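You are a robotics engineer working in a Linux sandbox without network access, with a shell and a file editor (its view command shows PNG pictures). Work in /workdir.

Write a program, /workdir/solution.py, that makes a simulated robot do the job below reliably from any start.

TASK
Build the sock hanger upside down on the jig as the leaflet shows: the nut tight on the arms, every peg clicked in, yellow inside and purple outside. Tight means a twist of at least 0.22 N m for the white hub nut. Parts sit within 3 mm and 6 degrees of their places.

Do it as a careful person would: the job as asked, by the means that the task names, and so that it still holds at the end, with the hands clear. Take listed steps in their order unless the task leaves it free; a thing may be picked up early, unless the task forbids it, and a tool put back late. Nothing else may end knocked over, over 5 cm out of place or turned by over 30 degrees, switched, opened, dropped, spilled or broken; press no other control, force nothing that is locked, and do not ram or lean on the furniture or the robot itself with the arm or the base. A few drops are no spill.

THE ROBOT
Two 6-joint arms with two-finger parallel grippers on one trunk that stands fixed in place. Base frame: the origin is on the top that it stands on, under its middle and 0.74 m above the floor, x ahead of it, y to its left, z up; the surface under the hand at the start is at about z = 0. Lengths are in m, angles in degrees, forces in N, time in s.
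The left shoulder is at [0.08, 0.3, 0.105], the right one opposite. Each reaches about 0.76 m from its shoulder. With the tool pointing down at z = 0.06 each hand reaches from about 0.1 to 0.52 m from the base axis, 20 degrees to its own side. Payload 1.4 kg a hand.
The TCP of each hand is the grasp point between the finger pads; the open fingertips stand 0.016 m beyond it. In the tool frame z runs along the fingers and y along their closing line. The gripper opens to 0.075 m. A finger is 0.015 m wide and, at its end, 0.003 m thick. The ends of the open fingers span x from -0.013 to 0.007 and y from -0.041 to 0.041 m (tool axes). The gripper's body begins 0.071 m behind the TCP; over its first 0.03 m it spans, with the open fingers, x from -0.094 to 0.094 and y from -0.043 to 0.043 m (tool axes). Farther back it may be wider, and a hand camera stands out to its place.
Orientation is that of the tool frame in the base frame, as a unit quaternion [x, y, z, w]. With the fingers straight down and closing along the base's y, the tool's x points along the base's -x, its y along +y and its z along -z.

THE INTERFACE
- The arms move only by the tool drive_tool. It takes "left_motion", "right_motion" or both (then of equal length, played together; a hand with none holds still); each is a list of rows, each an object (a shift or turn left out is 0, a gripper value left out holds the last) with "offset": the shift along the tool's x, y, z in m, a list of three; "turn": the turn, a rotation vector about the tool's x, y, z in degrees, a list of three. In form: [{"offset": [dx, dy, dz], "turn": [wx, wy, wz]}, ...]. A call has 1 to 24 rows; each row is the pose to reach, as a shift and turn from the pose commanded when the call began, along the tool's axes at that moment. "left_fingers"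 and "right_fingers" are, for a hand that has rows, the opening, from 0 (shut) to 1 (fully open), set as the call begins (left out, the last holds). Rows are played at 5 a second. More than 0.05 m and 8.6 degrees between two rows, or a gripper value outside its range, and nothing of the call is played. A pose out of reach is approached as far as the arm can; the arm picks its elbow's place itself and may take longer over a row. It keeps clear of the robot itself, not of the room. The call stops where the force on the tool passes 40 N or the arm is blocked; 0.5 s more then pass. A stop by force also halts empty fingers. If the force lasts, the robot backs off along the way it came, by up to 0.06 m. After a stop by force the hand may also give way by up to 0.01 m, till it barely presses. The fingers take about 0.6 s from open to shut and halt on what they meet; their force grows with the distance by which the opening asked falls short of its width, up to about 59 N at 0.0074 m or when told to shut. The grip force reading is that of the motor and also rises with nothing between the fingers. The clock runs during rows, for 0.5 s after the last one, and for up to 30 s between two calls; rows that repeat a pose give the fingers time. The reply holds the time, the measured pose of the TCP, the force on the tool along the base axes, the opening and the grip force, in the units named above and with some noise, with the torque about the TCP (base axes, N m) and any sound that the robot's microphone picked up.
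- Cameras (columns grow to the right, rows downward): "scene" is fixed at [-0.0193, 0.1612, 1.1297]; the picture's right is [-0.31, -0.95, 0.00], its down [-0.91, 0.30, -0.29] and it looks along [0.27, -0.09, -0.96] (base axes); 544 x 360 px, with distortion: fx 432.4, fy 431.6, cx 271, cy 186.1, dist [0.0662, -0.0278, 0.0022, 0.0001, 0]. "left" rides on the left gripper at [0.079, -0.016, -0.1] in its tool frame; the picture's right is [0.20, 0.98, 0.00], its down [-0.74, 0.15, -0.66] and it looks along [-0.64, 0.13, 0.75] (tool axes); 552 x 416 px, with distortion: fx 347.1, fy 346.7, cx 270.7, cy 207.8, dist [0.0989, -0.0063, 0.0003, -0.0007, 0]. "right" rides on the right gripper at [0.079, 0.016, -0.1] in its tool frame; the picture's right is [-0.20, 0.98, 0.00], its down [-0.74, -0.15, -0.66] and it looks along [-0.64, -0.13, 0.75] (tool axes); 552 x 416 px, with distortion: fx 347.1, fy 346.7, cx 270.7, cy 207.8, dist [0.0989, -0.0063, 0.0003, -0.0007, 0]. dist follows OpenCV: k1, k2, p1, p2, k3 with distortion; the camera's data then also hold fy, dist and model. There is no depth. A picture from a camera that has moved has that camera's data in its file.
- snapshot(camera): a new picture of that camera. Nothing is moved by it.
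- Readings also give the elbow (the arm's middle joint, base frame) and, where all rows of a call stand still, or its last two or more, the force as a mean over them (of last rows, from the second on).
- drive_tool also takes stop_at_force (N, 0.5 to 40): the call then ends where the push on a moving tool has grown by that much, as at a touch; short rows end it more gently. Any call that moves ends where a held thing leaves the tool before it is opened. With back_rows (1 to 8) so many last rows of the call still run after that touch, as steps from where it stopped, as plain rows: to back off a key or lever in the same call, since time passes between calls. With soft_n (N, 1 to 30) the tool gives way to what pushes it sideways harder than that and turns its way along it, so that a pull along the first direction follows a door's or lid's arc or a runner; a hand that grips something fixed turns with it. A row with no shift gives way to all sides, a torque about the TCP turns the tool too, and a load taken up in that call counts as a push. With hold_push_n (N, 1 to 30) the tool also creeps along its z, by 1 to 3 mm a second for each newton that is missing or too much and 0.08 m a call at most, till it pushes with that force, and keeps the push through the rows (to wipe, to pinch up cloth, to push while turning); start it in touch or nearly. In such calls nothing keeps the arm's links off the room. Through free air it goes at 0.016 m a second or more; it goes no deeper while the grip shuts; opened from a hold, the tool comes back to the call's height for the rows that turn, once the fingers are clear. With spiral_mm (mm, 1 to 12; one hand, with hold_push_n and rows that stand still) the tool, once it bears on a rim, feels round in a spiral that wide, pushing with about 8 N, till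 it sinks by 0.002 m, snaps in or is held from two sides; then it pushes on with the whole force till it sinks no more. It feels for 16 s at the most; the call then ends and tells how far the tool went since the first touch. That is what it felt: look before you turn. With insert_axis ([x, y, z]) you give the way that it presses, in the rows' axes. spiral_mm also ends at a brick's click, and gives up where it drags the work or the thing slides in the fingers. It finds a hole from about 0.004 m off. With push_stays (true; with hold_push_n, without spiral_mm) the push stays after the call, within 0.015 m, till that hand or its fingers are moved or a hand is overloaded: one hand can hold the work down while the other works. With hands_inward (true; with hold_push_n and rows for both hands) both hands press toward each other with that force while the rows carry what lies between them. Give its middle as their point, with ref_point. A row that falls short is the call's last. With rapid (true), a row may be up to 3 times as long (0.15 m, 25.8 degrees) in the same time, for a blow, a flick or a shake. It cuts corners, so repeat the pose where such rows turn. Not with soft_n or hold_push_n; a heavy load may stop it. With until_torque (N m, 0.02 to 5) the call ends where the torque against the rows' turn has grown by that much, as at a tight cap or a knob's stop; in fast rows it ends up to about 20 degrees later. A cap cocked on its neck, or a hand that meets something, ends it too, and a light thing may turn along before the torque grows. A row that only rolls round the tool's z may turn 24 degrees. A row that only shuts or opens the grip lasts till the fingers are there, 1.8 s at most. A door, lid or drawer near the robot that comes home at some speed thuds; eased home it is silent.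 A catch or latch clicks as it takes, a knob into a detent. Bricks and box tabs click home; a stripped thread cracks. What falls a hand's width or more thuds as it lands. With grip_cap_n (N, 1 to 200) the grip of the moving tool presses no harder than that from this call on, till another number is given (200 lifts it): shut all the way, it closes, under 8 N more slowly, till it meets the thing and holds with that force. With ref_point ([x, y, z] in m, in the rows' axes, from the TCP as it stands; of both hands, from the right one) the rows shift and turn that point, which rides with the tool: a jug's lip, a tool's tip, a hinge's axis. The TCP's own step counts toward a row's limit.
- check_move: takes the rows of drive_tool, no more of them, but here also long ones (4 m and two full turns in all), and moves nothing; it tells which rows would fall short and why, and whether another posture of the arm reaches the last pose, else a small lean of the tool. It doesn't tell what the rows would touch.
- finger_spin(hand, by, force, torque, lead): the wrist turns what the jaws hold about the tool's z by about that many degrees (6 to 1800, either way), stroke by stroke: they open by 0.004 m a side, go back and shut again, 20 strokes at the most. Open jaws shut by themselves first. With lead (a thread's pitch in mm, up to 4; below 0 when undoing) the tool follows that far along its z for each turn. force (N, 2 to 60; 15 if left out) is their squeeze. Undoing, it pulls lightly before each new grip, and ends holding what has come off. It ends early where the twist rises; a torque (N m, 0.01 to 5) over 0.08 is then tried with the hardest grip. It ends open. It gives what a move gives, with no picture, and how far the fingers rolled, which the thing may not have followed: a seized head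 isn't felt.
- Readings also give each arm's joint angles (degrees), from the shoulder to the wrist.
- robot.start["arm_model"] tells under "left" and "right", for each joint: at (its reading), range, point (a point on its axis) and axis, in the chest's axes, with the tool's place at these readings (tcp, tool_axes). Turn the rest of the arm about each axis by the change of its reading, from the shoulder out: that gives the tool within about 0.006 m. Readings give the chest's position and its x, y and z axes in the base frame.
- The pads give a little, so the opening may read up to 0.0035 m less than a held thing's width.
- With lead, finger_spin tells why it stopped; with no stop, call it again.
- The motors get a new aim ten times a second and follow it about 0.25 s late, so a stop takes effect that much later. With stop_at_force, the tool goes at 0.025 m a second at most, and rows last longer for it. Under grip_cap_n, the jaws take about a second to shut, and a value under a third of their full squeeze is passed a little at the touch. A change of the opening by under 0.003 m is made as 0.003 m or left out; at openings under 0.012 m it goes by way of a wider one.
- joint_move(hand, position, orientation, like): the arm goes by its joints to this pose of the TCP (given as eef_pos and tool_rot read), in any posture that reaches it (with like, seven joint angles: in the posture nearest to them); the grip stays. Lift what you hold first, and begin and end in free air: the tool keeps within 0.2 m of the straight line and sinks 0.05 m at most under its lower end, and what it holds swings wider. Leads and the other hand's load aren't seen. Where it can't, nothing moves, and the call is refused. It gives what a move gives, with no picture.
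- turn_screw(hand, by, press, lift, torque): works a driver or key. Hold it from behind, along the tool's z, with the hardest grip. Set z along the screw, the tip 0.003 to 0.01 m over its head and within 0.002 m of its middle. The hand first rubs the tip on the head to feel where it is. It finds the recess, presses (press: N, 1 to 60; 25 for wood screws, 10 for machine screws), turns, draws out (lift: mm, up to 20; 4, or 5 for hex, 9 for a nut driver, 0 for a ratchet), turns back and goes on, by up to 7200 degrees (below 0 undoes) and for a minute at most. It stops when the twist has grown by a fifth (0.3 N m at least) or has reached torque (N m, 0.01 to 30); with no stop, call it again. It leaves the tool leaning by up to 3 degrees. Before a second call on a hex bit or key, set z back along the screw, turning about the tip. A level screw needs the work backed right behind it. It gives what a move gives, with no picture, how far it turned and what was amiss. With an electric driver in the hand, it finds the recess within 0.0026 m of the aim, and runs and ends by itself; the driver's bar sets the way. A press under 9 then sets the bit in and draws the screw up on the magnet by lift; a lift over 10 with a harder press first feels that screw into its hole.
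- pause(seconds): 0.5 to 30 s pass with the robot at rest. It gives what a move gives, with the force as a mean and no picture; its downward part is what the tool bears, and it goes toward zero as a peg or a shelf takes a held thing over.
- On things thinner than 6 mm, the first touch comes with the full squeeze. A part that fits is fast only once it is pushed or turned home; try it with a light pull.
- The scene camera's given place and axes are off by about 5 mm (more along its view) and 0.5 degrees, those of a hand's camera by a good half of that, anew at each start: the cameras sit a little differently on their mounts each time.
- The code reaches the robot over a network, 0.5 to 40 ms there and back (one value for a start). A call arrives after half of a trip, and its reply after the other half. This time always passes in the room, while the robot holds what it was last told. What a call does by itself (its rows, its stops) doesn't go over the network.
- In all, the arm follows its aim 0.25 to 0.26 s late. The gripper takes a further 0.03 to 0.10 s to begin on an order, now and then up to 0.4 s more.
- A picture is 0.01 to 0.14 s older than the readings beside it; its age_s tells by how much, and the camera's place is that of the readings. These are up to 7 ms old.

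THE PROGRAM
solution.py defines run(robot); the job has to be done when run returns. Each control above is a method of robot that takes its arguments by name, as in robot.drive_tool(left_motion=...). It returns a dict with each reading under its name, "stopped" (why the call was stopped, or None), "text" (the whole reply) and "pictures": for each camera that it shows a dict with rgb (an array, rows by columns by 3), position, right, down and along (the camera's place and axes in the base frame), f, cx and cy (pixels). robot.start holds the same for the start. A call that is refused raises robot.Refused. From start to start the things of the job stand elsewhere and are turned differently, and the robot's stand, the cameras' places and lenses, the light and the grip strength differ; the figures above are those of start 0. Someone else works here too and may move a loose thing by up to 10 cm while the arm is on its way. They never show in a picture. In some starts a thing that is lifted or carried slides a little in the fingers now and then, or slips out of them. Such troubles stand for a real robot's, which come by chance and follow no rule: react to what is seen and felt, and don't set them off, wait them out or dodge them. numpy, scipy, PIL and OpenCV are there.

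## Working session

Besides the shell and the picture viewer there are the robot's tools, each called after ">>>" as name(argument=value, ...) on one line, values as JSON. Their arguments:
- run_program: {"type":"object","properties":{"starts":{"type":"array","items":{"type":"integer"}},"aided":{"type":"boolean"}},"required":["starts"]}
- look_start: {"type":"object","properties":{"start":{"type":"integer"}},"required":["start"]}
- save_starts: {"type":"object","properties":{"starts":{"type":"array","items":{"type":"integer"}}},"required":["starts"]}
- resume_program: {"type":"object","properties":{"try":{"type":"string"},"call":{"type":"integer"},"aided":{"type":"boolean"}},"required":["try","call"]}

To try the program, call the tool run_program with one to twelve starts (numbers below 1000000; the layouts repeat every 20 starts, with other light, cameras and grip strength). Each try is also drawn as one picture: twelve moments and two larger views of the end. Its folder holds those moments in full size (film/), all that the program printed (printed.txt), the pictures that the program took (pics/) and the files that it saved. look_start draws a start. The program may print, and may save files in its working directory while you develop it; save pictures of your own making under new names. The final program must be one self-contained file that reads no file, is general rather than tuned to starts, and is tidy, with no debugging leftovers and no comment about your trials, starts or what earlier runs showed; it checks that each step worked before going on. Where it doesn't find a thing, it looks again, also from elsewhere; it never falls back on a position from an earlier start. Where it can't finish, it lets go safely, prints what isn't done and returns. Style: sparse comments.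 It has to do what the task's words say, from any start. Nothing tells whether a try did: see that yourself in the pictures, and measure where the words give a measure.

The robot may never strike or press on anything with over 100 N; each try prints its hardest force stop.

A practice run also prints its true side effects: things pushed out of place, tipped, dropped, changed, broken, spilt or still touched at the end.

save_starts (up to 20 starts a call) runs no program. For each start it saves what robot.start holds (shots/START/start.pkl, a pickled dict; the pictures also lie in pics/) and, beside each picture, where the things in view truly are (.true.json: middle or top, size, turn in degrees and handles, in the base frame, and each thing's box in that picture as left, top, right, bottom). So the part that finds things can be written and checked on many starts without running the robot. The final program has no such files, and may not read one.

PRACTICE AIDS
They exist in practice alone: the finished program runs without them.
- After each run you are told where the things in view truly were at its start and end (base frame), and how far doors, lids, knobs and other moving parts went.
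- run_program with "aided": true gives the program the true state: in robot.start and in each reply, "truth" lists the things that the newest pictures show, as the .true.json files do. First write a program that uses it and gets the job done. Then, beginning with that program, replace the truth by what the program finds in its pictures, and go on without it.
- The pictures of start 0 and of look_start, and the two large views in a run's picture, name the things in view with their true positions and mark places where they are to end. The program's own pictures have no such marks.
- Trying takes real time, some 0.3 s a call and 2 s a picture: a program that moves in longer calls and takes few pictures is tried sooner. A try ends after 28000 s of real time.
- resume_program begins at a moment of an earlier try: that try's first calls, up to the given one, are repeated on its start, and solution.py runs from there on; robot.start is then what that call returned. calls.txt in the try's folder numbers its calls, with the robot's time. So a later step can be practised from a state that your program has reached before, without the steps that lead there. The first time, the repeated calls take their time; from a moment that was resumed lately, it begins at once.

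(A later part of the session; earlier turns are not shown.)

```bash
cd /workdir && cat src/motion.py && cat src/look.py
```

```text
# ------------------------------------------------------------------ motion

STAND = Shape([lathe([(58, 0), (58, 50), (45, 130)], n=10), box(-120, 30, -30, 30, 0, 700),
               *(lathe([(42, 0), (42, 75)], 60, y, 10) for y in (-300, 300)),
               *(box(20, 90, y - 100, y + 100, 0, 3) for y in (-300, 300))], step=3)
WALL = Shape([box(0, 900, -1500, 1500, 0, 1500)], step=500)
LEVERS = np.radians([0.5, 0.45, 0.4, 0.28, 0.2, 0.14])
PARKED = np.array([-50.0, -15.0, 100.0, 70.0, 90.0, 0.0])
FRICTION_LAG = np.array([0.15, 0.15, 0.22, 0.16, 0.16, 0.22])
SHAKE = np.outer(np.linspace(0.6, 0, 10) * (-1) ** np.arange(10), (1, 1, -1, 1, -1, 1))
STANDOFF = 0.03
COMPLIANCE = np.array([0.74, 0.77, 0.74, 6.2, 7.0, 6.0])  # degrees per N m


class Setback(Exception):
    """A step did not work out."""


class Stale(Setback):
    """A plan no longer fits what is seen."""


def span(turns):
    """About how far the hand goes when the joints turn by so much."""
    return np.linalg.norm(turns * LEVERS, axis=-1)


@functools.lru_cache(maxsize=None)
def hand_shape(side, opening_mm):
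    y = -16 * SIDE[side]
    fingers = [(solid + (0, opening_mm / 2, 0)) * (1, s, 1)
               for solid in FINGER_SOLIDS for s in (1, -1)]
    return Shape([*fingers, box(-99, 8, -47, 47, -103, -59), box(62, 99, y - 19, y + 19, -123, -84),
                  lathe([(35, -205), (35, -103)], x=-44, n=8),
                  box(-10, 62, y - 14, y + 14, -126, -97)], step=1.0)


class Room:
    """All that one arm has to keep clear of, as it is known just now."""

    def __init__(self, hand, skip=()):
        self.hand, world, other = hand, hand.world, hand.other
        items = [(thing.kind.shape, thing.pose, 0.005 * (thing is world.leaflet))
                 for thing in world.present() if thing not in (*skip, hand.load)]
        parked, self.other_links = other.links(PARKED)
        items += [(STAND, np.eye(4), 0.0), (other.shape(), parked, 0.04)]
        if world.leaflet.known:
            axes = world.axes()
            back = apply(inv(axes) @ world.leaflet.pose, LEAFLET.shape.corners)[:, 0].max()
            items.append((WALL, axes @ flat(back, 0, 0, 0), 0.0))
        self.items = [(shape, inv(T), apply(T, shape.probes), extra) for shape, T, extra in items]
        self.centres = np.array([apply(T, shape.centre) for shape, T, _ in items])
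        self.radii = np.array([shape.radius + extra for shape, _, extra in items])

    def clearance(self, shape, T, cap=0.02):
        back, probes = inv(T), apply(T, shape.probes)
        least = min(cap, probes[:, 2].min())
        bounds = shape.distance(apply(back, self.centres)) - self.radii
        for k in np.flatnonzero(bounds < cap):
            obstacle, into, points, extra = self.items[k]
            least = min(least, obstacle.clearance(apply(into, probes), cap + extra) - extra,
                        shape.clearance(apply(back, points), cap + extra) - extra)
        return least

    def sift(self, tools, opening):
        """A quick, rough test of many tool poses: False where the hand has no room."""
        fine = self.hand.solve(tools)[1] > 4
        pts = apply_each(tools[fine], self.hand.shape(opening).probes[::9])
        hit = pts[..., 2] < 0
        for (obstacle, into, _, _), centre, radius in zip(self.items, self.centres, self.radii):
            if (np.linalg.norm(tools[fine, :3, 3] - centre, axis=1) < radius + 0.22).any():
                local = apply(into, pts)
                near = ((local > obstacle.low - 0.003) & (local < obstacle.high + 0.003)).all(-1)
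                hit[near] |= obstacle.distance(local[near]) < 0.003
        fine[fine] = ~hit.any(1)
        return fine

    def link_clearance(self, links, tool, shape):
        apart = np.linalg.norm(links[:, None] - self.other_links, axis=2) - LINK_RADII
        least = min((apart.min(1) - LINK_RADII).min() - 0.02,
                    (shape.distance(apply(inv(tool), self.other_links)) - LINK_RADII).min() - 0.01,
                    (np.linalg.norm(apply(inv(tool), links[:4, None]) - shape.probes, axis=2).min(1)
                     - LINK_RADII[:4] - (0.03, 0.015, 0, 0)).min())
        moving, radii = links[2:], LINK_RADII[2:]
        bounds = np.linalg.norm(moving[:, None] - self.centres, axis=2) - self.radii
        for k in np.flatnonzero(bounds.min(0) < 0.07):
            obstacle, into, _, extra = self.items[k]
            least = min(least, (obstacle.distance(apply(into, moving)) - radii).min() - extra)
        return least

    def pose_clearance(self, T, opening=None, loaded=True):
        q, room = self.hand.solve(T)
        return self.arm_clearance(q, opening, loaded, T) if room > 1 else -1.0

    def arm_clearance(self, q, opening=None, loaded=True, T=None):
        shape, load = self.hand.shape(opening), self.hand.load
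        tool, links = self.hand.links(q)
        tool = tool if T is None else T
        least = self.clearance(shape, tool)
        if load and loaded:
            least = min(least, self.clearance(load.kind.shape, tool @ load.local))
        return least if least < -0.005 else min(least, self.link_clearance(links, tool, shape))

    def route(self, start, goal):
        """Waypoints in joint space; the way may be as tight as its ends only near to them."""
        ends = np.array([start, goal])
        tight = np.array([self.arm_clearance(q) for q in ends]) - 0.001

        def passable(a, b, margin=0.012):
            count = math.ceil(span(b - a) / 0.012) + 1
            order = np.argsort(np.arange(1, count + 1) * 0.618034 % 1) + 0.5
            return all(self.arm_clearance(q)
                       >= min(margin, (tight + 0.2 * (span(q - ends) - 0.03).clip(0)).min())
                       for q in a + np.outer(order / count, b - a))

        if passable(start, goal):
            return [goal]
        return self._hop(ends, passable) or self._burrow(ends, passable)

    def _hop(self, ends, passable):
        """The shortest way through a roadmap whose edges are checked as they are needed."""
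        nodes = np.array([*ends, *(q for end in ends for q in self._detours(end, 42)
                                   if passable(q, q))])
        lengths, checked = span(nodes[:, None] - nodes) + 0.05, set()
        for _ in range(600):
            cost, before = dijkstra(lengths, indices=1, return_predecessors=True)
            if np.isinf(cost[0]):
                break
            path = [0]
            while path[-1] != 1:
                path.append(before[path[-1]])
            for a, b in zip(path, path[1:]):
                if (a, b) not in checked and not passable(nodes[a], nodes[b]):
                    lengths[a, b] = lengths[b, a] = 0
                    break
                checked.add((a, b))
            else:
                return list(nodes[path[1:]])
        return None

    def _burrow(self, ends, passable):
        """A way through narrows, from random trees of short steps that grow until they meet."""
        trees = [[[end]] for end in ends]
        aims = [q for end in ends for q in self._detours(end, 900)]
        for aim in self.hand.world.rng.permutation(aims):
            reached = []
            for tree in trees:
                path = tree[span([branch[-1] for branch in tree] - aim).argmin()]
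                for q in np.linspace(path[-1], aim, int(span(aim - path[-1]) / 0.02) + 2)[1:]:
                    if not passable(path[-1], q, 0.006):
                        break
                    tree.append(path := [*path, q])
                else:
                    reached.append(path)
            if len(reached) == 2:
                return reached[0][1:] + reached[1][-2::-1]
        raise Setback("no clear way")

    def _detours(self, q, count):
        hand, rng = self.hand, self.hand.world.rng
        tool = hand.links(q)[0]
        out = direction(-SIDE[hand.side] * q[0])
        poses = [shifted(tool, d * way) for d in (0.02, 0.05, 0.1) for way in (UP, -tool[:3, 2])]
        poses += [shifted(tool, (0.04 + yaw % 60 / 700) * direction(yaw) + z * UP)
                  for yaw in range(0, 360, 30) for z in (0.01, 0.1)]
        for k in range(count):
            size = rng.uniform(0.2, 1) * (k < 30 or k % 2)
            T = spun(tool, np.cross(out, UP), size * rng.uniform(-10, 45), tool[:3, 3])
            T = spun(T, UP, rng.normal(0, 40) * (k > 30), tool[:3, 3])
            poses.append(shifted(T, size * 0.17 * UP + rng.normal(0, 0.04, 3) * (1, 1, size)))
        joints, room = hand.solve(np.array(poses))
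        tucked = [(q[0], *arm, 90, roll) for arm in ((-10, 100, 65), (5, 80, 60), (0, 75, 40))
                  for roll in (q[5], 0)]
        return [*np.array(tucked), *joints[room > 2]][:count]


class Hand(Linkage):
    """Drives one arm to true poses."""

    def __init__(self, robot, world, side):
        super().__init__(world.belief, side)
        self.robot, self.world = robot, world
        self.reply, self.sounds = robot.start, ""
        self.read(robot.start)
        self.command = self.posture.joints

    def shape(self, opening=None):
        opening = self.posture.opening if opening is None else opening
        return hand_shape(self.side, math.ceil(opening * 500) * 2)

    def solve(self, T):
        return inverse(self.side, inv(self.base) @ T, self.bias)

    def joints_for(self, T):
        q, room = self.solve(T)
        if room < 0:
            raise Setback("out of reach")
        return q + self.bias - self.bias_at(q)

    def call(self, control, **arguments):
        try:
            self.reply = getattr(self.robot, control)(**arguments)
        except self.robot.Refused as refusal:
            raise Setback(str(refusal)) from refusal
        self.read(self.reply)
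        self.sounds += str(self.reply.get("heard", ""))
        return self.reply

    def play(self, path, opening=None, **options):
        """Play joint positions as rows."""
        if opening is not None:
            options[f"{self.side}_fingers"] = float(np.clip(opening / 0.075, 0, 1))
        for first in range(0, len(path), 24):
            back = inv(forward(self.side, self.command))
            moves = [back @ forward(self.side, q) for q in path[first:first + 24]]
            options[f"{self.side}_motion"] = [
                {"offset": move[:3, 3].tolist(), "turn": np.degrees(rotvec(move[:3, :3])).tolist()}
                for move in moves]
            reply = self.call("drive_tool", **options)
            self.command = path[first:first + 24][-1]
            trouble = reply["stopped"] or next((key for key in reply if "reach" in key), None)
            note("play", self, trouble)  # DEV
            if trouble:
                self.command = self.posture.joints
            if self.load and self.posture.opening < 0.002:
                trouble = f"the {self.load} slipped out"
                self.world.lose(self.load)
                self.load = None
            if trouble:
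                raise Setback(trouble)

    def rows(self, start, goal):
        for count in itertools.count(1):
            path = np.linspace(start, goal, count + 1)
            poses = [forward(self.side, q) for q in path]
            if (np.array(list(map(gap, poses, poses[1:]))) < (0.035, 7.5)).all():
                return list(path[1:])

    def resync(self):
        """Command the pose outright; rows are relative, so their small errors add up."""
        T = forward(self.side, self.command)
        with contextlib.suppress(Setback):
            self.call("joint_move", hand=self.side, position=T[:3, 3].tolist(),
                      orientation=Rotation.from_matrix(T[:3, :3]).as_quat().tolist(),
                      like=list(self.reply[f"{self.side}_joint angles"]))

    def travel(self, goal, opening=None):
        """Go to a pose or to joint angles by a way that touches nothing."""
        if goal is not PARKED:
            self.other.park()
        goal = self.joints_for(goal) if np.ndim(goal) == 2 else np.array(goal, float)
        if opening is not None and abs(opening - self.posture.opening) > 0.002:
            self.free_fingers(opening)
        path = [self.command]
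        for q in Room(self).route(self.posture.joints, goal):
            path += [*self.rows(path[-1], q), q]
        self.play(path[1:])
        self.resync()

    def free_fingers(self, opening):
        """Set the opening, after drawing back as far as it takes to have room for that."""
        room, widths = Room(self), np.linspace(self.posture.opening, opening, 3)[1:]
        for rise in (0.0, 0.03, 0.06, 0.1):
            for T in (self.pose @ flat(0, 0, -rise, 0), shifted(self.pose, rise * UP)):
                if all(room.pose_clearance(T, width) > 0.005 for width in widths):
                    if rise:
                        self.travel(T)
                    return self.set_fingers(opening, 1)
        self.park()
        return self.set_fingers(opening, 1)

    def park(self):
        if abs(self.posture.joints - PARKED).max() > 3:
            self.travel(PARKED)

    def slide(self, T, pace=0.01, opening=None, **options):
        """Go straight to a nearby pose, leading each joint by the lag that friction causes."""
        distance, turn = gap(self.pose, T)
        count = math.ceil(max(distance / pace, turn / 5, 0.1))
        self.trace([between(self.pose, T, (k + 1) / count) for k in range(count)],
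                   opening, **options)

    def back_off(self):
        for distance in (STANDOFF, STANDOFF / 2):
            with contextlib.suppress(Setback):
                return self.slide(self.pose @ pose(None, (0, 0, -distance)), 0.006)
        return None

    def trace(self, poses, opening=None, **options):
        last, path = self.posture.joints, [self.command]
        lead = np.clip((self.command - last) / FRICTION_LAG, -1, 1)
        for q in map(self.joints_for, poses):
            lead, last = np.clip(lead + (q - last) / 0.05, -1, 1), q
            path += self.rows(path[-1], q + lead * FRICTION_LAG)
        self.play(path[1:] + path[-1:], opening, **options)

    def strain(self, q, point, force):
        """How far the command has to lie beyond q for the soft joints to push at a point."""
        _, points, axes = chain(self.side, q + self.bias)
        J = twists(apply(self.base, points) - point, axes @ self.base[:3, :3].T)
        return COMPLIANCE * np.degrees(J[:3].T @ force)

    def push(self, poses, point, forces, shake=False, **options):
        """Go through the poses, or stay at one, pressing straight down with each force in turn."""
        path, point = [self.command], apply(inv(self.pose), point)
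        for k, T in enumerate(np.broadcast_to(poses, (len(forces), 4, 4))):
            q = self.joints_for(T) + shake * SHAKE[min(k, len(SHAKE) - 1)]
            path += self.rows(path[-1], q + self.strain(q, apply(T, point), -forces[k] * UP))
        self.play(path[1:], **options)

    def settle(self, T, tolerance=0.0006):
        """Shake the joints about a pose, ever less, so that friction leaves them in the middle."""
        for attempt in range(4):
            q = self.joints_for(T)
            if attempt:
                self.command = q + np.clip((self.posture.joints - q) / 2, -0.3, 0.3)
            self.play(self.rows(self.command, q) + list(q + SHAKE * (1 + attempt / 5)))
            note("settle", (T - self.pose)[:3, 3] * 1000)  # DEV
            if np.linalg.norm((T - self.pose)[:3, 3] * (1, 1, 0.15)) < tolerance:
                break

    def sees(self, T, pts):
        """Which points the camera would have in view, past the hand and its load, from T."""
        pts, eye = apply(inv(T), pts), self.camera.local[:3, 3]
        x, y, z = apply(inv(self.camera.local), pts).T
        shown = (abs(x) < 0.7 * z) & (abs(y) < 0.53 * z)
        for thing in filter(None, (*self.parts, self.load)):
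            back = inv(thing.local)
            shown &= ~thing.kind.shape.blocks(apply(back, eye), apply(back, pts))
        return shown

    def set_fingers(self, opening, rows=2, **options):
        self.play([self.command] * rows, opening, **options)
        return self.posture.opening

    def picture(self):
        return View(self.robot.snapshot(camera=self.side)["pictures"][self.side], self)


# ------------------------------------------------------------ looking about

# Azimuth towards the middle, radius, height, lean and roll of the tool.
SWEEP = [(0, 0.24, 0.2, 25, 0), (35, 0.24, 0.2, 25, 0), (65, 0.24, 0.2, 25, 0),
         (65, 0.2, 0.16, 5, 20), (65, 0.18, 0.16, 3, -85), (35, 0.24, 0.16, 5, -30),
         (10, 0.24, 0.16, 5, 60), (-20, 0.24, 0.16, 5, 0), (-35, 0.24, 0.2, 25, 0),
         (-70, 0.22, 0.18, 15, 0), (-65, 0.18, 0.16, 3, 85)]


class Lookout:
    """Moves the hand cameras to where things can be found and measured."""

    def __init__(self, world, hands):
        self.world, self.hands, self.gazes = world, hands, []

    def survey(self):
        world = self.world
        views = [View(hand.robot.start["pictures"][hand.side], hand) for hand in self.hands]
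        for hand in self.hands:
            hand.slide(shifted(spun(hand.pose, (0, 1, 0), -12, hand.pose[:3, 3]), (-0.03, 0, 0.05)))
            hand.resync()
        for offset in (0, 12, -12):
            for hand, (azimuth, radius, z, lean, roll) in itertools.product(self.hands, SWEEP):
                yaw = -(azimuth + offset) * SIDE[hand.side]
                T = downward(hand.foot + radius * direction(yaw) + z * UP, yaw, lean)
                hand.travel(inverse(hand.side, T @ flat(0, 0, 0, roll * SIDE[hand.side]))[0],
                            NEARLY_SHUT)
                views.append(hand.picture())
            world.survey(sorted(views, key=lambda view: view.hand.side))
            DEV.pop('fits', None)  # DEV
            if world.jig.known and world.tray.known and world.leaflet.known:
                return
            views = views[:2]
        raise Setback("the jig, the tray or the leaflet was not found")

    def look(self, hand):
        view = hand.picture()
        self.world.update(view)
        note("look", view)  # DEV
        return view

    def viewpoints(self, hand, spot):
        """Tool poses that have the spot in view ahead of the fingertips, with their cost."""
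        yaw = heading(spot - hand.foot)
        eye, ray = hand.camera.local[:3, 3], hand.camera.local[:3, :3] @ unit((0, -0.36, 1))
        turns = np.array([
            about(direction(yaw + 90), -lean) @ about(direction(yaw), sway)
            @ downward(spot, yaw + roll)[:3, :3] for lean in range(-30, 76, 15)
            for sway in range(-40, 41, 20) for roll in (-100, -50, 0, 50, 100)])
        before = [gaze for aim, gaze in self.gazes[-6:] if np.linalg.norm(aim - spot) < 0.05]
        stale = sum(np.exp(-np.square(turns @ ray - gaze @ ray).sum(1) / 0.15)
                    + 0.6 * np.exp(-np.square(turns - gaze).sum((1, 2)) / 2) for gaze in before)
        lowest = 0.06 if self.world.hub.known and self.world.block.known else 0.125
        for distance in (0.2, 0.25, 0.31, 0.38, 0.46):
            tools = np.array([pose(R, spot - R @ (eye + distance * ray)) for R in turns])
            q, room = hand.solve(tools)
            costs = 10 * distance + stale + 2 * (turns @ ray)[:, 2]
            costs += span(q - hand.posture.joints)
            costs += 4 * np.linalg.norm(spot - hand.foot)
            for k in np.flatnonzero((room > 5) & (tools[:, 2, 3] > lowest)):
                yield costs[k], hand, tools[k]

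    def look_at(self, spot, size, thing=None, hands=None):
        hands = hands or self.hands
        rooms = {hand: Room(hand) for hand in hands}
        others = [t for t in self.world.present() if t is not thing and t.parent not in hands]
        marks = spot + np.vstack([ring(0, 0, 0, 0.01, 4), ring(0, 0, 0, size, 8)])
        options = sorted((option for hand in hands for option in self.viewpoints(hand, spot)),
                         key=lambda option: option[0])
        usable = []
        for cost, hand, T in options:
            if len(usable) > 2 and cost > min(option[0] for option in usable):
                break
            shown = hand.sees(T, marks) & ~screened((T @ hand.camera.local)[:3, 3], marks, others)
            if rooms[hand].pose_clearance(T) > 0.015:
                usable.append((cost + 6 * (1 - shown.mean()), hand, T))
        for _, hand, T in sorted(usable, key=lambda option: option[0])[:3]:
            self.gazes.append((spot, T[:3, :3]))
            with contextlib.suppress(Setback):
                hand.travel(T, None if hand.load else NEARLY_SHUT)
                return self.look(hand)
        return None

    def sight(self, thing, hands=None):
        """Measure a thing from close by."""
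        for _ in range(4):
            size = min(thing.kind.shape.radius, 0.035)
            view = self.look_at((thing.centre + thing.top) / 2, size, thing, hands)
            if not thing.known or view and thing.seen_in is view:
                return thing.known
        return False

    def search(self, parts, looks):
        for _ in range(looks):
            if part := next((part for part in parts if not part.known), None):
                spot = self.world.likely_spot(part)
                note("search", part, spot)  # DEV
                self.look_at(spot, part.kind.shape.radius + 0.015)

    def calibrate(self):
        """Show each hand a well-known thing from several sides."""
        world = self.world
        marks = [thing for thing in (*world.arms, *world.pegs) if thing.seen_in]
        for hand in self.hands:
            def handiness(mark):
                company = sum(np.linalg.norm(mark.centre - other.centre) < 0.15 for other in marks)
                return 0.02 * min(company, 4) - abs(np.linalg.norm(mark.centre - hand.foot) - 0.36)

            mark = max([*marks, world.jig], key=handiness)
            for _ in range(5):
                self.look_at(mark.top, 0.02, mark, [hand])
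```

```bash
cd /workdir && cat dev/rec.py && cat dev/off.py && cat dev/p2.py && cat dev/par.sh && cat dev/res.py && cat dev/tr.sh && cat dev/ed.py; nproc; free -g
```

```text
# ---- DEV recorder
import pickle, time, sys, traceback, zlib
np.set_printoptions(precision=2, suppress=True, linewidth=200)
LOG = []; TXT = []; DEV = {}
def say(*a):
    TXT.append(f"[{len(LOG)-1}] " + ' '.join(str(x) if not isinstance(x, float) else f'{x:.4g}' for x in a))
def note(kind, *a):
    if kind == 'fit':
        v, t, fit, share, doubt, x = a
        DEV.setdefault('fits', []).append(f"{str(t)[:3]}{'*' if t is getattr(v.hand,'load',0) else ''} {fit.score*100:.0f} s{share*100:.0f} r{doubt:.0f} x{x:.0f}")
    elif kind == 'play':
        h, trouble = a; r = h.reply; s = h.side
        LOG[-1]['cmd'] = h.command; LOG[-1]['q'] = h.posture.joints
        extra = {k: v for k, v in r.items() if not k.startswith(('left_', 'right_', 'chest')) and 'joints allow' not in k and k not in ('clock', 'text', 'pictures', 'stopped', 'truth')}
        say('  ', s[0], r['clock'], 'tcp', h.pose[:3, 3] * 1e3, 'lag', (forward(s, h.command)[:3, 3] - r[s + '_eef_pos']) * 1e3, 'F', r.get(s + '_mean force', r[s + '_ft_force']), 'M', r[s + '_moment'], 'w', r[s + '_gripper_width'], r[s + '_grip_force'], trouble or '', extra or '')
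    elif kind == 'look':
        v = a[0]; w = v.hand.world; b = inv(v.camera)
        LOG[-1]['state'] = dict(cam=v.camera, tool=v.hand.pose, opening=v.posture.opening, things={k: t.pose for k, t in enumerate(w.things) if t.known}, hands=[(h.errors.copy(), h.parent.local, h.camera.local) for h in sorted((v.hand, v.hand.other), key=lambda h: h.side)])
        f = DEV.pop('fits', []); pg = [x for x in f if x[:4] in ('yel ', 'pur ')]; ok = [x for x in pg if int(x.split()[1]) > 60 and int(x.split('x')[-1]) < 20]
        say('  look', '|'.join(x for x in f if x not in ok)[-420:], f'+{len(ok)}pegs')
    elif kind == 'move':
        dump(); p, m = a; say('PUT ' if m.hand.load else 'PICK', p, p.centre, m.hand.side, 'cost', float(m.cost), 'w', m.grasp.width, 'at', apply(m.grasp.tool, PAD) * 1e3, 'lean', round(angle((p.pose @ m.grasp.tool)[:3, 2], -UP)), round(angle((m.seat.pose @ m.grasp.tool)[:3, 2], -UP)), 'to', m.seat.pose[:3, 3], 'tilt', round(angle(p.pose[:3, 2], UP)), round(angle(m.seat.pose[:3, 2], UP)), m.seat.final, 'cpu', round(time.process_time()))
    elif kind == 'drag':
        dump(); say('DRAG', *a)
    elif kind == 'mark':
        dump(); say('MARK')
    elif kind == 'settle':
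        TXT[-1] += f' settle {a[0]}'
    elif kind == 'setback':
        dump(); say('SETBACK', a[0], [f.name for f in traceback.extract_tb(a[0].__traceback__)][1:])
    elif kind == 'found':
        say('  found', a[1], a[1].centre)
    else:
        say(kind, *a)
ATTRS = 'local errors posture command exact clearest share last_place'.split()
def dump():
    b = DEV['builder']; w = b.world; N = w.belief.nodes; ix = lambda n: None if n is None else N.index(n)
    LOG[-1]['dump'] = zlib.compress(pickle.dumps(dict(cov=w.belief.cov, former=w.former_places, tight=b.tight, seats={ix(p): (ix(p.seat.holder), *p.seat[1:]) for p in w.parts if p.seat}, traces={k: np.float16(v) for k, v in w.traces.items()}, nodes=[({a: tuple(getattr(n, a)) if a == 'posture' else getattr(n, a) for a in ATTRS if hasattr(n, a)}, ix(n.parent), ix(getattr(n, 'load', None))) for n in N])))
def undump(b, blob):
    D = pickle.loads(zlib.decompress(blob)); w = b.world; N = w.belief.nodes; w.former_places = D['former']; w.traces = {k: np.float64(v) for k, v in D['traces'].items()}
    for n, (A, p, l) in zip(N, D['nodes']):
        for a, v in A.items(): setattr(n, a, Posture(*v) if a == 'posture' else v)
        n.parent = None if p is None else N[p]
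        if l is not None: n.load = N[l]
    for h in b.hands: h.take(h.posture)
    b.tight = D.get('tight')
    for k, s in D.get('seats', {}).items(): N[k].seat = Seat(N[s[0]], *s[1:])
    w.belief.cov = D['cov']
RESUME = None
CAP = 3000
if RESUME:
    Lookout.survey = lambda s: undump(DEV['builder'], __import__('base64').b64decode(RESUME[min(RESUME, key=lambda c: abs(c - LOG[0]['r']['clock']))])); Lookout.calibrate = lambda s: None
class Rec:
    def __init__(s, robot):
        s.robot = robot; s.start = robot.pause(seconds=.5) if RESUME else robot.start; s.Refused = robot.Refused
        LOG.append(dict(call='start', r=s.pack(s.start)))
    def pack(s, r):
        r = dict(r); r['pictures'] = {k: dict(p, rgb=cv2.imencode('.png', p['rgb'])[1]) for k, p in (r.get('pictures') or {}).items()}
        return r
    def __getattr__(s, name):
        def f(**kw):
            try: r = getattr(s.robot, name)(**kw)
            except s.Refused as e:
                LOG.append(dict(call=name, kw=kw, refused=str(e))); say('REFUSED', e); raise
            LOG.append(dict(call=name, kw=kw, r=s.pack(r)))
            if r.get('clock', 0) > LOG[0]['r']['clock'] + CAP or time.process_time() > 600: raise KeyboardInterrupt('dev cap')
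            if len(LOG) % 20 == 0: open('trace.txt', 'w').write('\n'.join(TXT) + '\n')
            return r
        return f
_run = run
def run(robot):
    t0 = time.process_time()
    try: _run(Rec(robot))
    except BaseException as e: say(traceback.format_exc()); print('EXC', repr(e), [f.name for f in traceback.extract_tb(e.__traceback__)][-3:])
    print('cpu', round(time.process_time() - t0))
    pickle.dump(LOG, open('log.pkl', 'wb')); open('trace.txt', 'w').write('\n'.join(TXT) + '\n')
# offline helpers on the real sources
from common import *
import json
NOTES=[]
def note(*a): NOTES.append(a)
DEV={}
load_src([n for n in 'kin shape models vision world motion plan look task'.split() if os.path.exists(f'/workdir/src/{n}.py')],globals())
def draw(w,view,scale=1.0,things=None):
    im=cv2.resize(np.uint8(view.image.clip(0,255))[...,::-1],None,fx=scale,fy=scale,interpolation=cv2.INTER_CUBIC)
    for t in (things or w.present()+view.hand.parts[:2]):
        e=w.edges(view,t,t.pose)
        for u in view.project(apply(t.pose,e.points)): cv2.circle(im,tuple((((u+.5)*scale-.5)*16).astype(int).tolist()),13,(0,0,255),-1,cv2.LINE_AA,4)
    return im
def truths(L):
    tr={}
    for e in L:
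        for t in (e.get('truth') or e['r'].get('truth') or []): tr[(t['name'],tuple(t['centre']))]=t
    return list(tr.values())
def load_views(path,tags=None):
    L=pickle.load(open(path,'rb')); b=Belief(); H={h:Linkage(b,h) for h in SIDE}; w=World(b); H['left'].other,H['right'].other=H['right'],H['left']; views=[]; NOTES.clear()
    for e in L:
        for h in H: H[h].read(e['r'])
        if e['kind']=='start': views+=[View(e['r']['pictures'][h],H[h]) for h in H]
        if e['kind']=='snap' and (not tags or e['tag'] in tags): views.append(View(e['pic'],H[e['h']]))
    views.sort(key=lambda v:v.hand.side); return L,H,w,views
def table_frame(st):
    tr=json.load(open(f'/workdir/shots/{st%20}/pics/000_scene.true.json'))['things']
    p0=[t for t in tr if 'yellow' in t['name']][0]; c=p0['centre'][:2] if st%20!=5 else (.177,-.14)
    return flat(*c,0,p0['yaw']+90)@flat(0.048,-0.075,0,0)
def shownotes(views,start=0,skip=()):
    last=None
    for n in NOTES[start:]:
        if n[0] in('fit','found') and str(n[2])[-3:] not in skip:
            if n[1] is not last: print('\n',views.index(n[1]),end=': '); last=n[1]
            print(f"{str(n[2])[:3]} {n[3].score*100:.0f} r{n[5]:.0f} x{n[6]:.0f}" if n[0]=='fit' else 'NEW',end='|')
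    print()
def rundir(a):
    a=str(a)
    return sorted(glob.glob(f'/workdir/runs/*{a.split(":")[0]}_start{a.split(":")[1]}' if ':' in a else f'/workdir/runs/*_start{a}'))[-1]
def loadlog(a): return pickle.load(open(rundir(a)+'/log.pkl','rb'))
class FakeRobot:
    Refused=KeyError
    def __init__(s,r): s.start=r
def unpack(p): return dict(p,rgb=cv2.imdecode(p['rgb'],1))
def restore(L,k):
    """world, hand and view as they were after snapshot k"""
    e=L[k]; side=e['kw']['camera']; r=next(x['r'] for x in L[k::-1] if 'r' in x and 'clock' in x['r'] and side+'_eef_pos' in x['r'])
    w=World(Belief()); H=[Hand(FakeRobot(r),w,s) for s in SIDE]; H[0].other,H[1].other=H[1],H[0]; h=H[side=='right']; st=e.get('state')
    if st:
        w.belief.cov*=1e-4
        if 'hands' in st:
            for g,(er,pl,cl) in zip(H,st['hands']): g.errors=er.copy(); g.parent.local=pl; g.camera.local=cl; g.correct(np.zeros(24))
        h.parent.local=st['tool']@inv(h.local); h.camera.local=inv(st['tool'])@st['cam']
        for i,T in st['things'].items(): w.things[i].put(T,spread(.5,.5,.5,.5,.5,.5))
        if h.posture.opening>.005 and r[side+'_grip_force']>3: h.load=min((p for p in w.parts if p.known),key=lambda p:np.linalg.norm(p.centre-h.pose[:3,3])); h.load.hand_to(h)
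    return w,h,View(unpack(e['r']['pictures'][side]),h)
def synth(st):
    """world of a layout from the truth and the offline survey"""
    D=pickle.load(open(f'/workdir/worlds/{st}.pkl','rb')); r=pickle.load(open(f'/workdir/shots/{st}/start.pkl','rb'))
    w=World(Belief()); H=[Hand(FakeRobot(r),w,s) for s in SIDE]; H[0].other,H[1].other=H[1],H[0]; B=table_frame(st)
    for k,T in D['things'].items(): w.things[k].put(T,spread(.5,.5,.5,.5,.5,.5))
    w.block.lay(B@flat(.17,.07,0,-90),1,1)
    tr=json.load(open(f'/workdir/shots/{st}/pics/000_scene.true.json'))['things']+D['truth']; A={}
    for t in tr:
        if t['name']=='hanger arm': A.setdefault((t['yaw'],round(t['centre'][0]*4),round(t['centre'][1]*4)),t)
        if 'nut' in t['name']: w.nut.lay(flat(*t['centre'][:2],0,0),1,1)
    for t in A.values():
        m=[a for a in w.arms if not a.known]
        if m and all(np.linalg.norm(a.centre-t['centre'])>.03 and abs(wrap(heading(a.pose[:3,0])-t['yaw']))>1.5 for a in w.arms if a.known): m[0].lay(flat(*t['centre'][:2],0,t['yaw'])@ARM.rests[0],1,1)
    t=[t for t in tr if t['name']=='hanger hub'][0]
    if not w.hub.known or st==13:
        R=HUB.rests[0 if t['centre'][2]<.035 else 2]; w.hub.lay(flat(*t['centre'][:2],0,t['yaw'])@R,1,1)
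    return w,H
def topmap(w,s=700,extra=()):
    im=np.full((int(1.0*s),int(1.3*s),3),255,np.uint8); px=lambda p:np.int32(np.stack([(.75-p[...,1])*s,(.92-p[...,0])*s],-1))
    for y in (-.3,.3):
        for r in (.042,.4,.5,.6,.7): cv2.circle(im,px(np.array([.06,y])).tolist(),int(r*s),(200,200,200),1)
    for sh,T in [(t.kind.shape,t.pose) for t in w.present()]+list(extra):
        for so in sh.solids: cv2.polylines(im,[cv2.convexHull(px(apply(T,so.reshape(-1,3))))],True,(0,0,0),1)
    return im
def builder(L,k):
    """the Builder as dumped after call k"""
    import zlib; src=open('/workdir/dev/rec.py').read(); g=dict(globals(),zlib=zlib); exec(src[src.index('def undump'):src.index('RESUME = ')],g)
    r=next(x['r'] for x in L[k::-1] if 'r' in x and 'left_eef_pos' in x['r']); b=Builder(FakeRobot(r)); g['undump'](b,L[k]['dump']); return b
from off import *
st=int(sys.argv[1]); w,H=synth(st); out=[]; t=time.time()
def s(m): return 'NONE' if m is None else f"{m.hand.side[0]}{m.cost:.0f}{'' if m.seat.final else '+'}{'' if m.grasp.entry is m.grasp.tool else 'S'}"
T=w.hub.pose; out.append(f"t{angle(T[:3,2],UP):.0f}r{heading(T[2,:3])-90:.0f}")
out.append('hub '+s(Planner(H,w.hub).best([Seat(w.jig, flat(0, 0, .07, yaw), 0.058, True) for yaw in (0, 180)])))
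w.former_places.append(w.hub.centre); w.hub.put(w.jig.pose@flat(0,0,.07,0),spread(1,1,1,1,1,1))
def fill(parts,places,name):
    parts=[p for p in parts if p.known]; out.append(name)
    while parts:
        p,pl=next_pair(H,parts,places); m=Planner(H,p).best(pl); out.append(s(m)+('' if m else str(p.centre[:2]))); w.former_places.append(p.centre)
        p.put(pl[0].pose,spread(1,1,1,1,1,1)); parts.remove(p); places=[x for x in places if x is not pl]
fill(w.arms,[[Seat(w.hub, flat(*direction(yaw) * PIN_RADIUS / 1000, yaw), 0.009, True)] for yaw in range(0, 360, 60)],'| arms')
fill([w.nut],[[Seat(w.hub,flat(0,0,.038,yaw),.003,True) for yaw in range(0,360,15)]],'| nut')
for k,a in enumerate(w.arms): a.put(w.hub.pose@flat(*direction(60*k)*.024,60*k),spread(1,1,1,1,1,1))
for colour, x in PEG_HOLES.items():
    fill([peg for peg in w.pegs if peg.colour == colour], [[Seat(arm, flat(x / 1000, 0, ARM_HEIGHT / 1000, yaw), STEM / 1000, True) for yaw in (0, 180)] for arm in w.arms],'|')
print(st,f'{time.time()-t:.0f}s',' '.join(out))
#!/bin/bash
# par.sh script args... : one process per arg, two at a time
s=$1; shift; export OMP_NUM_THREADS=1 OPENBLAS_NUM_THREADS=1; printf '%s\n' "$@" | xargs -P2 -n1 python3 $s | sort -s -n -k1,1
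# res.py start call [start call ...]: put those dumps into the built solution.py for resume_program
from off import *
import base64
s=open('/workdir/solution.py').read(); D={}
for a,k in zip(sys.argv[1::2],map(int,sys.argv[2::2])):
    L=loadlog(a); D[next(x['r']['clock'] for x in L[k::-1] if 'clock' in x.get('r',{}))]=base64.b64encode(L[k]['dump']); print(rundir(a))
open('/workdir/solution.py','w').write(s.replace('RESUME = None','RESUME = '+repr(D)))
#!/bin/bash
# tr.sh start [from to] : trace; without range only the headlines
d=$(ls -d /workdir/runs/*_start$1 | tail -1)
if [ -z "$2" ]; then grep -vE '^\[[0-9]+\]   ' $d/trace.txt | grep -vE '^ |^Trace|^$' | cut -c1-200
else awk -F'[][]' -v a=$2 -v b=$3 '$2>=a && $2<=b' $d/trace.txt | cut -c1-${W:-210}; fi | sed -E 's/np.float(64|32)//g; s/([0-9]\.[0-9]{4})[0-9]+/\1/g; s/ +/ /g'
def ed(path,*pairs):
    path='/workdir/src/'+path+'.py' if '/' not in path else path
    s=open(path).read()
    for a,b in zip(pairs[::2],pairs[1::2]):
        if isinstance(a,tuple):
            assert s.count(a[0])==1,(s.count(a[0]),a[0]); i=s.index(a[0]); j=s.index(a[1],i+1) if a[1] else len(s); s=s[:i]+b+s[j:]
        else:
            assert s.count(a)==1,(s.count(a),a); s=s.replace(a,b)
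    open(path,'w').write(s)
2
               total        used        free      shared  buff/cache   available
Mem:               3           0           3           0           0           3
Swap:              0           0           0
```

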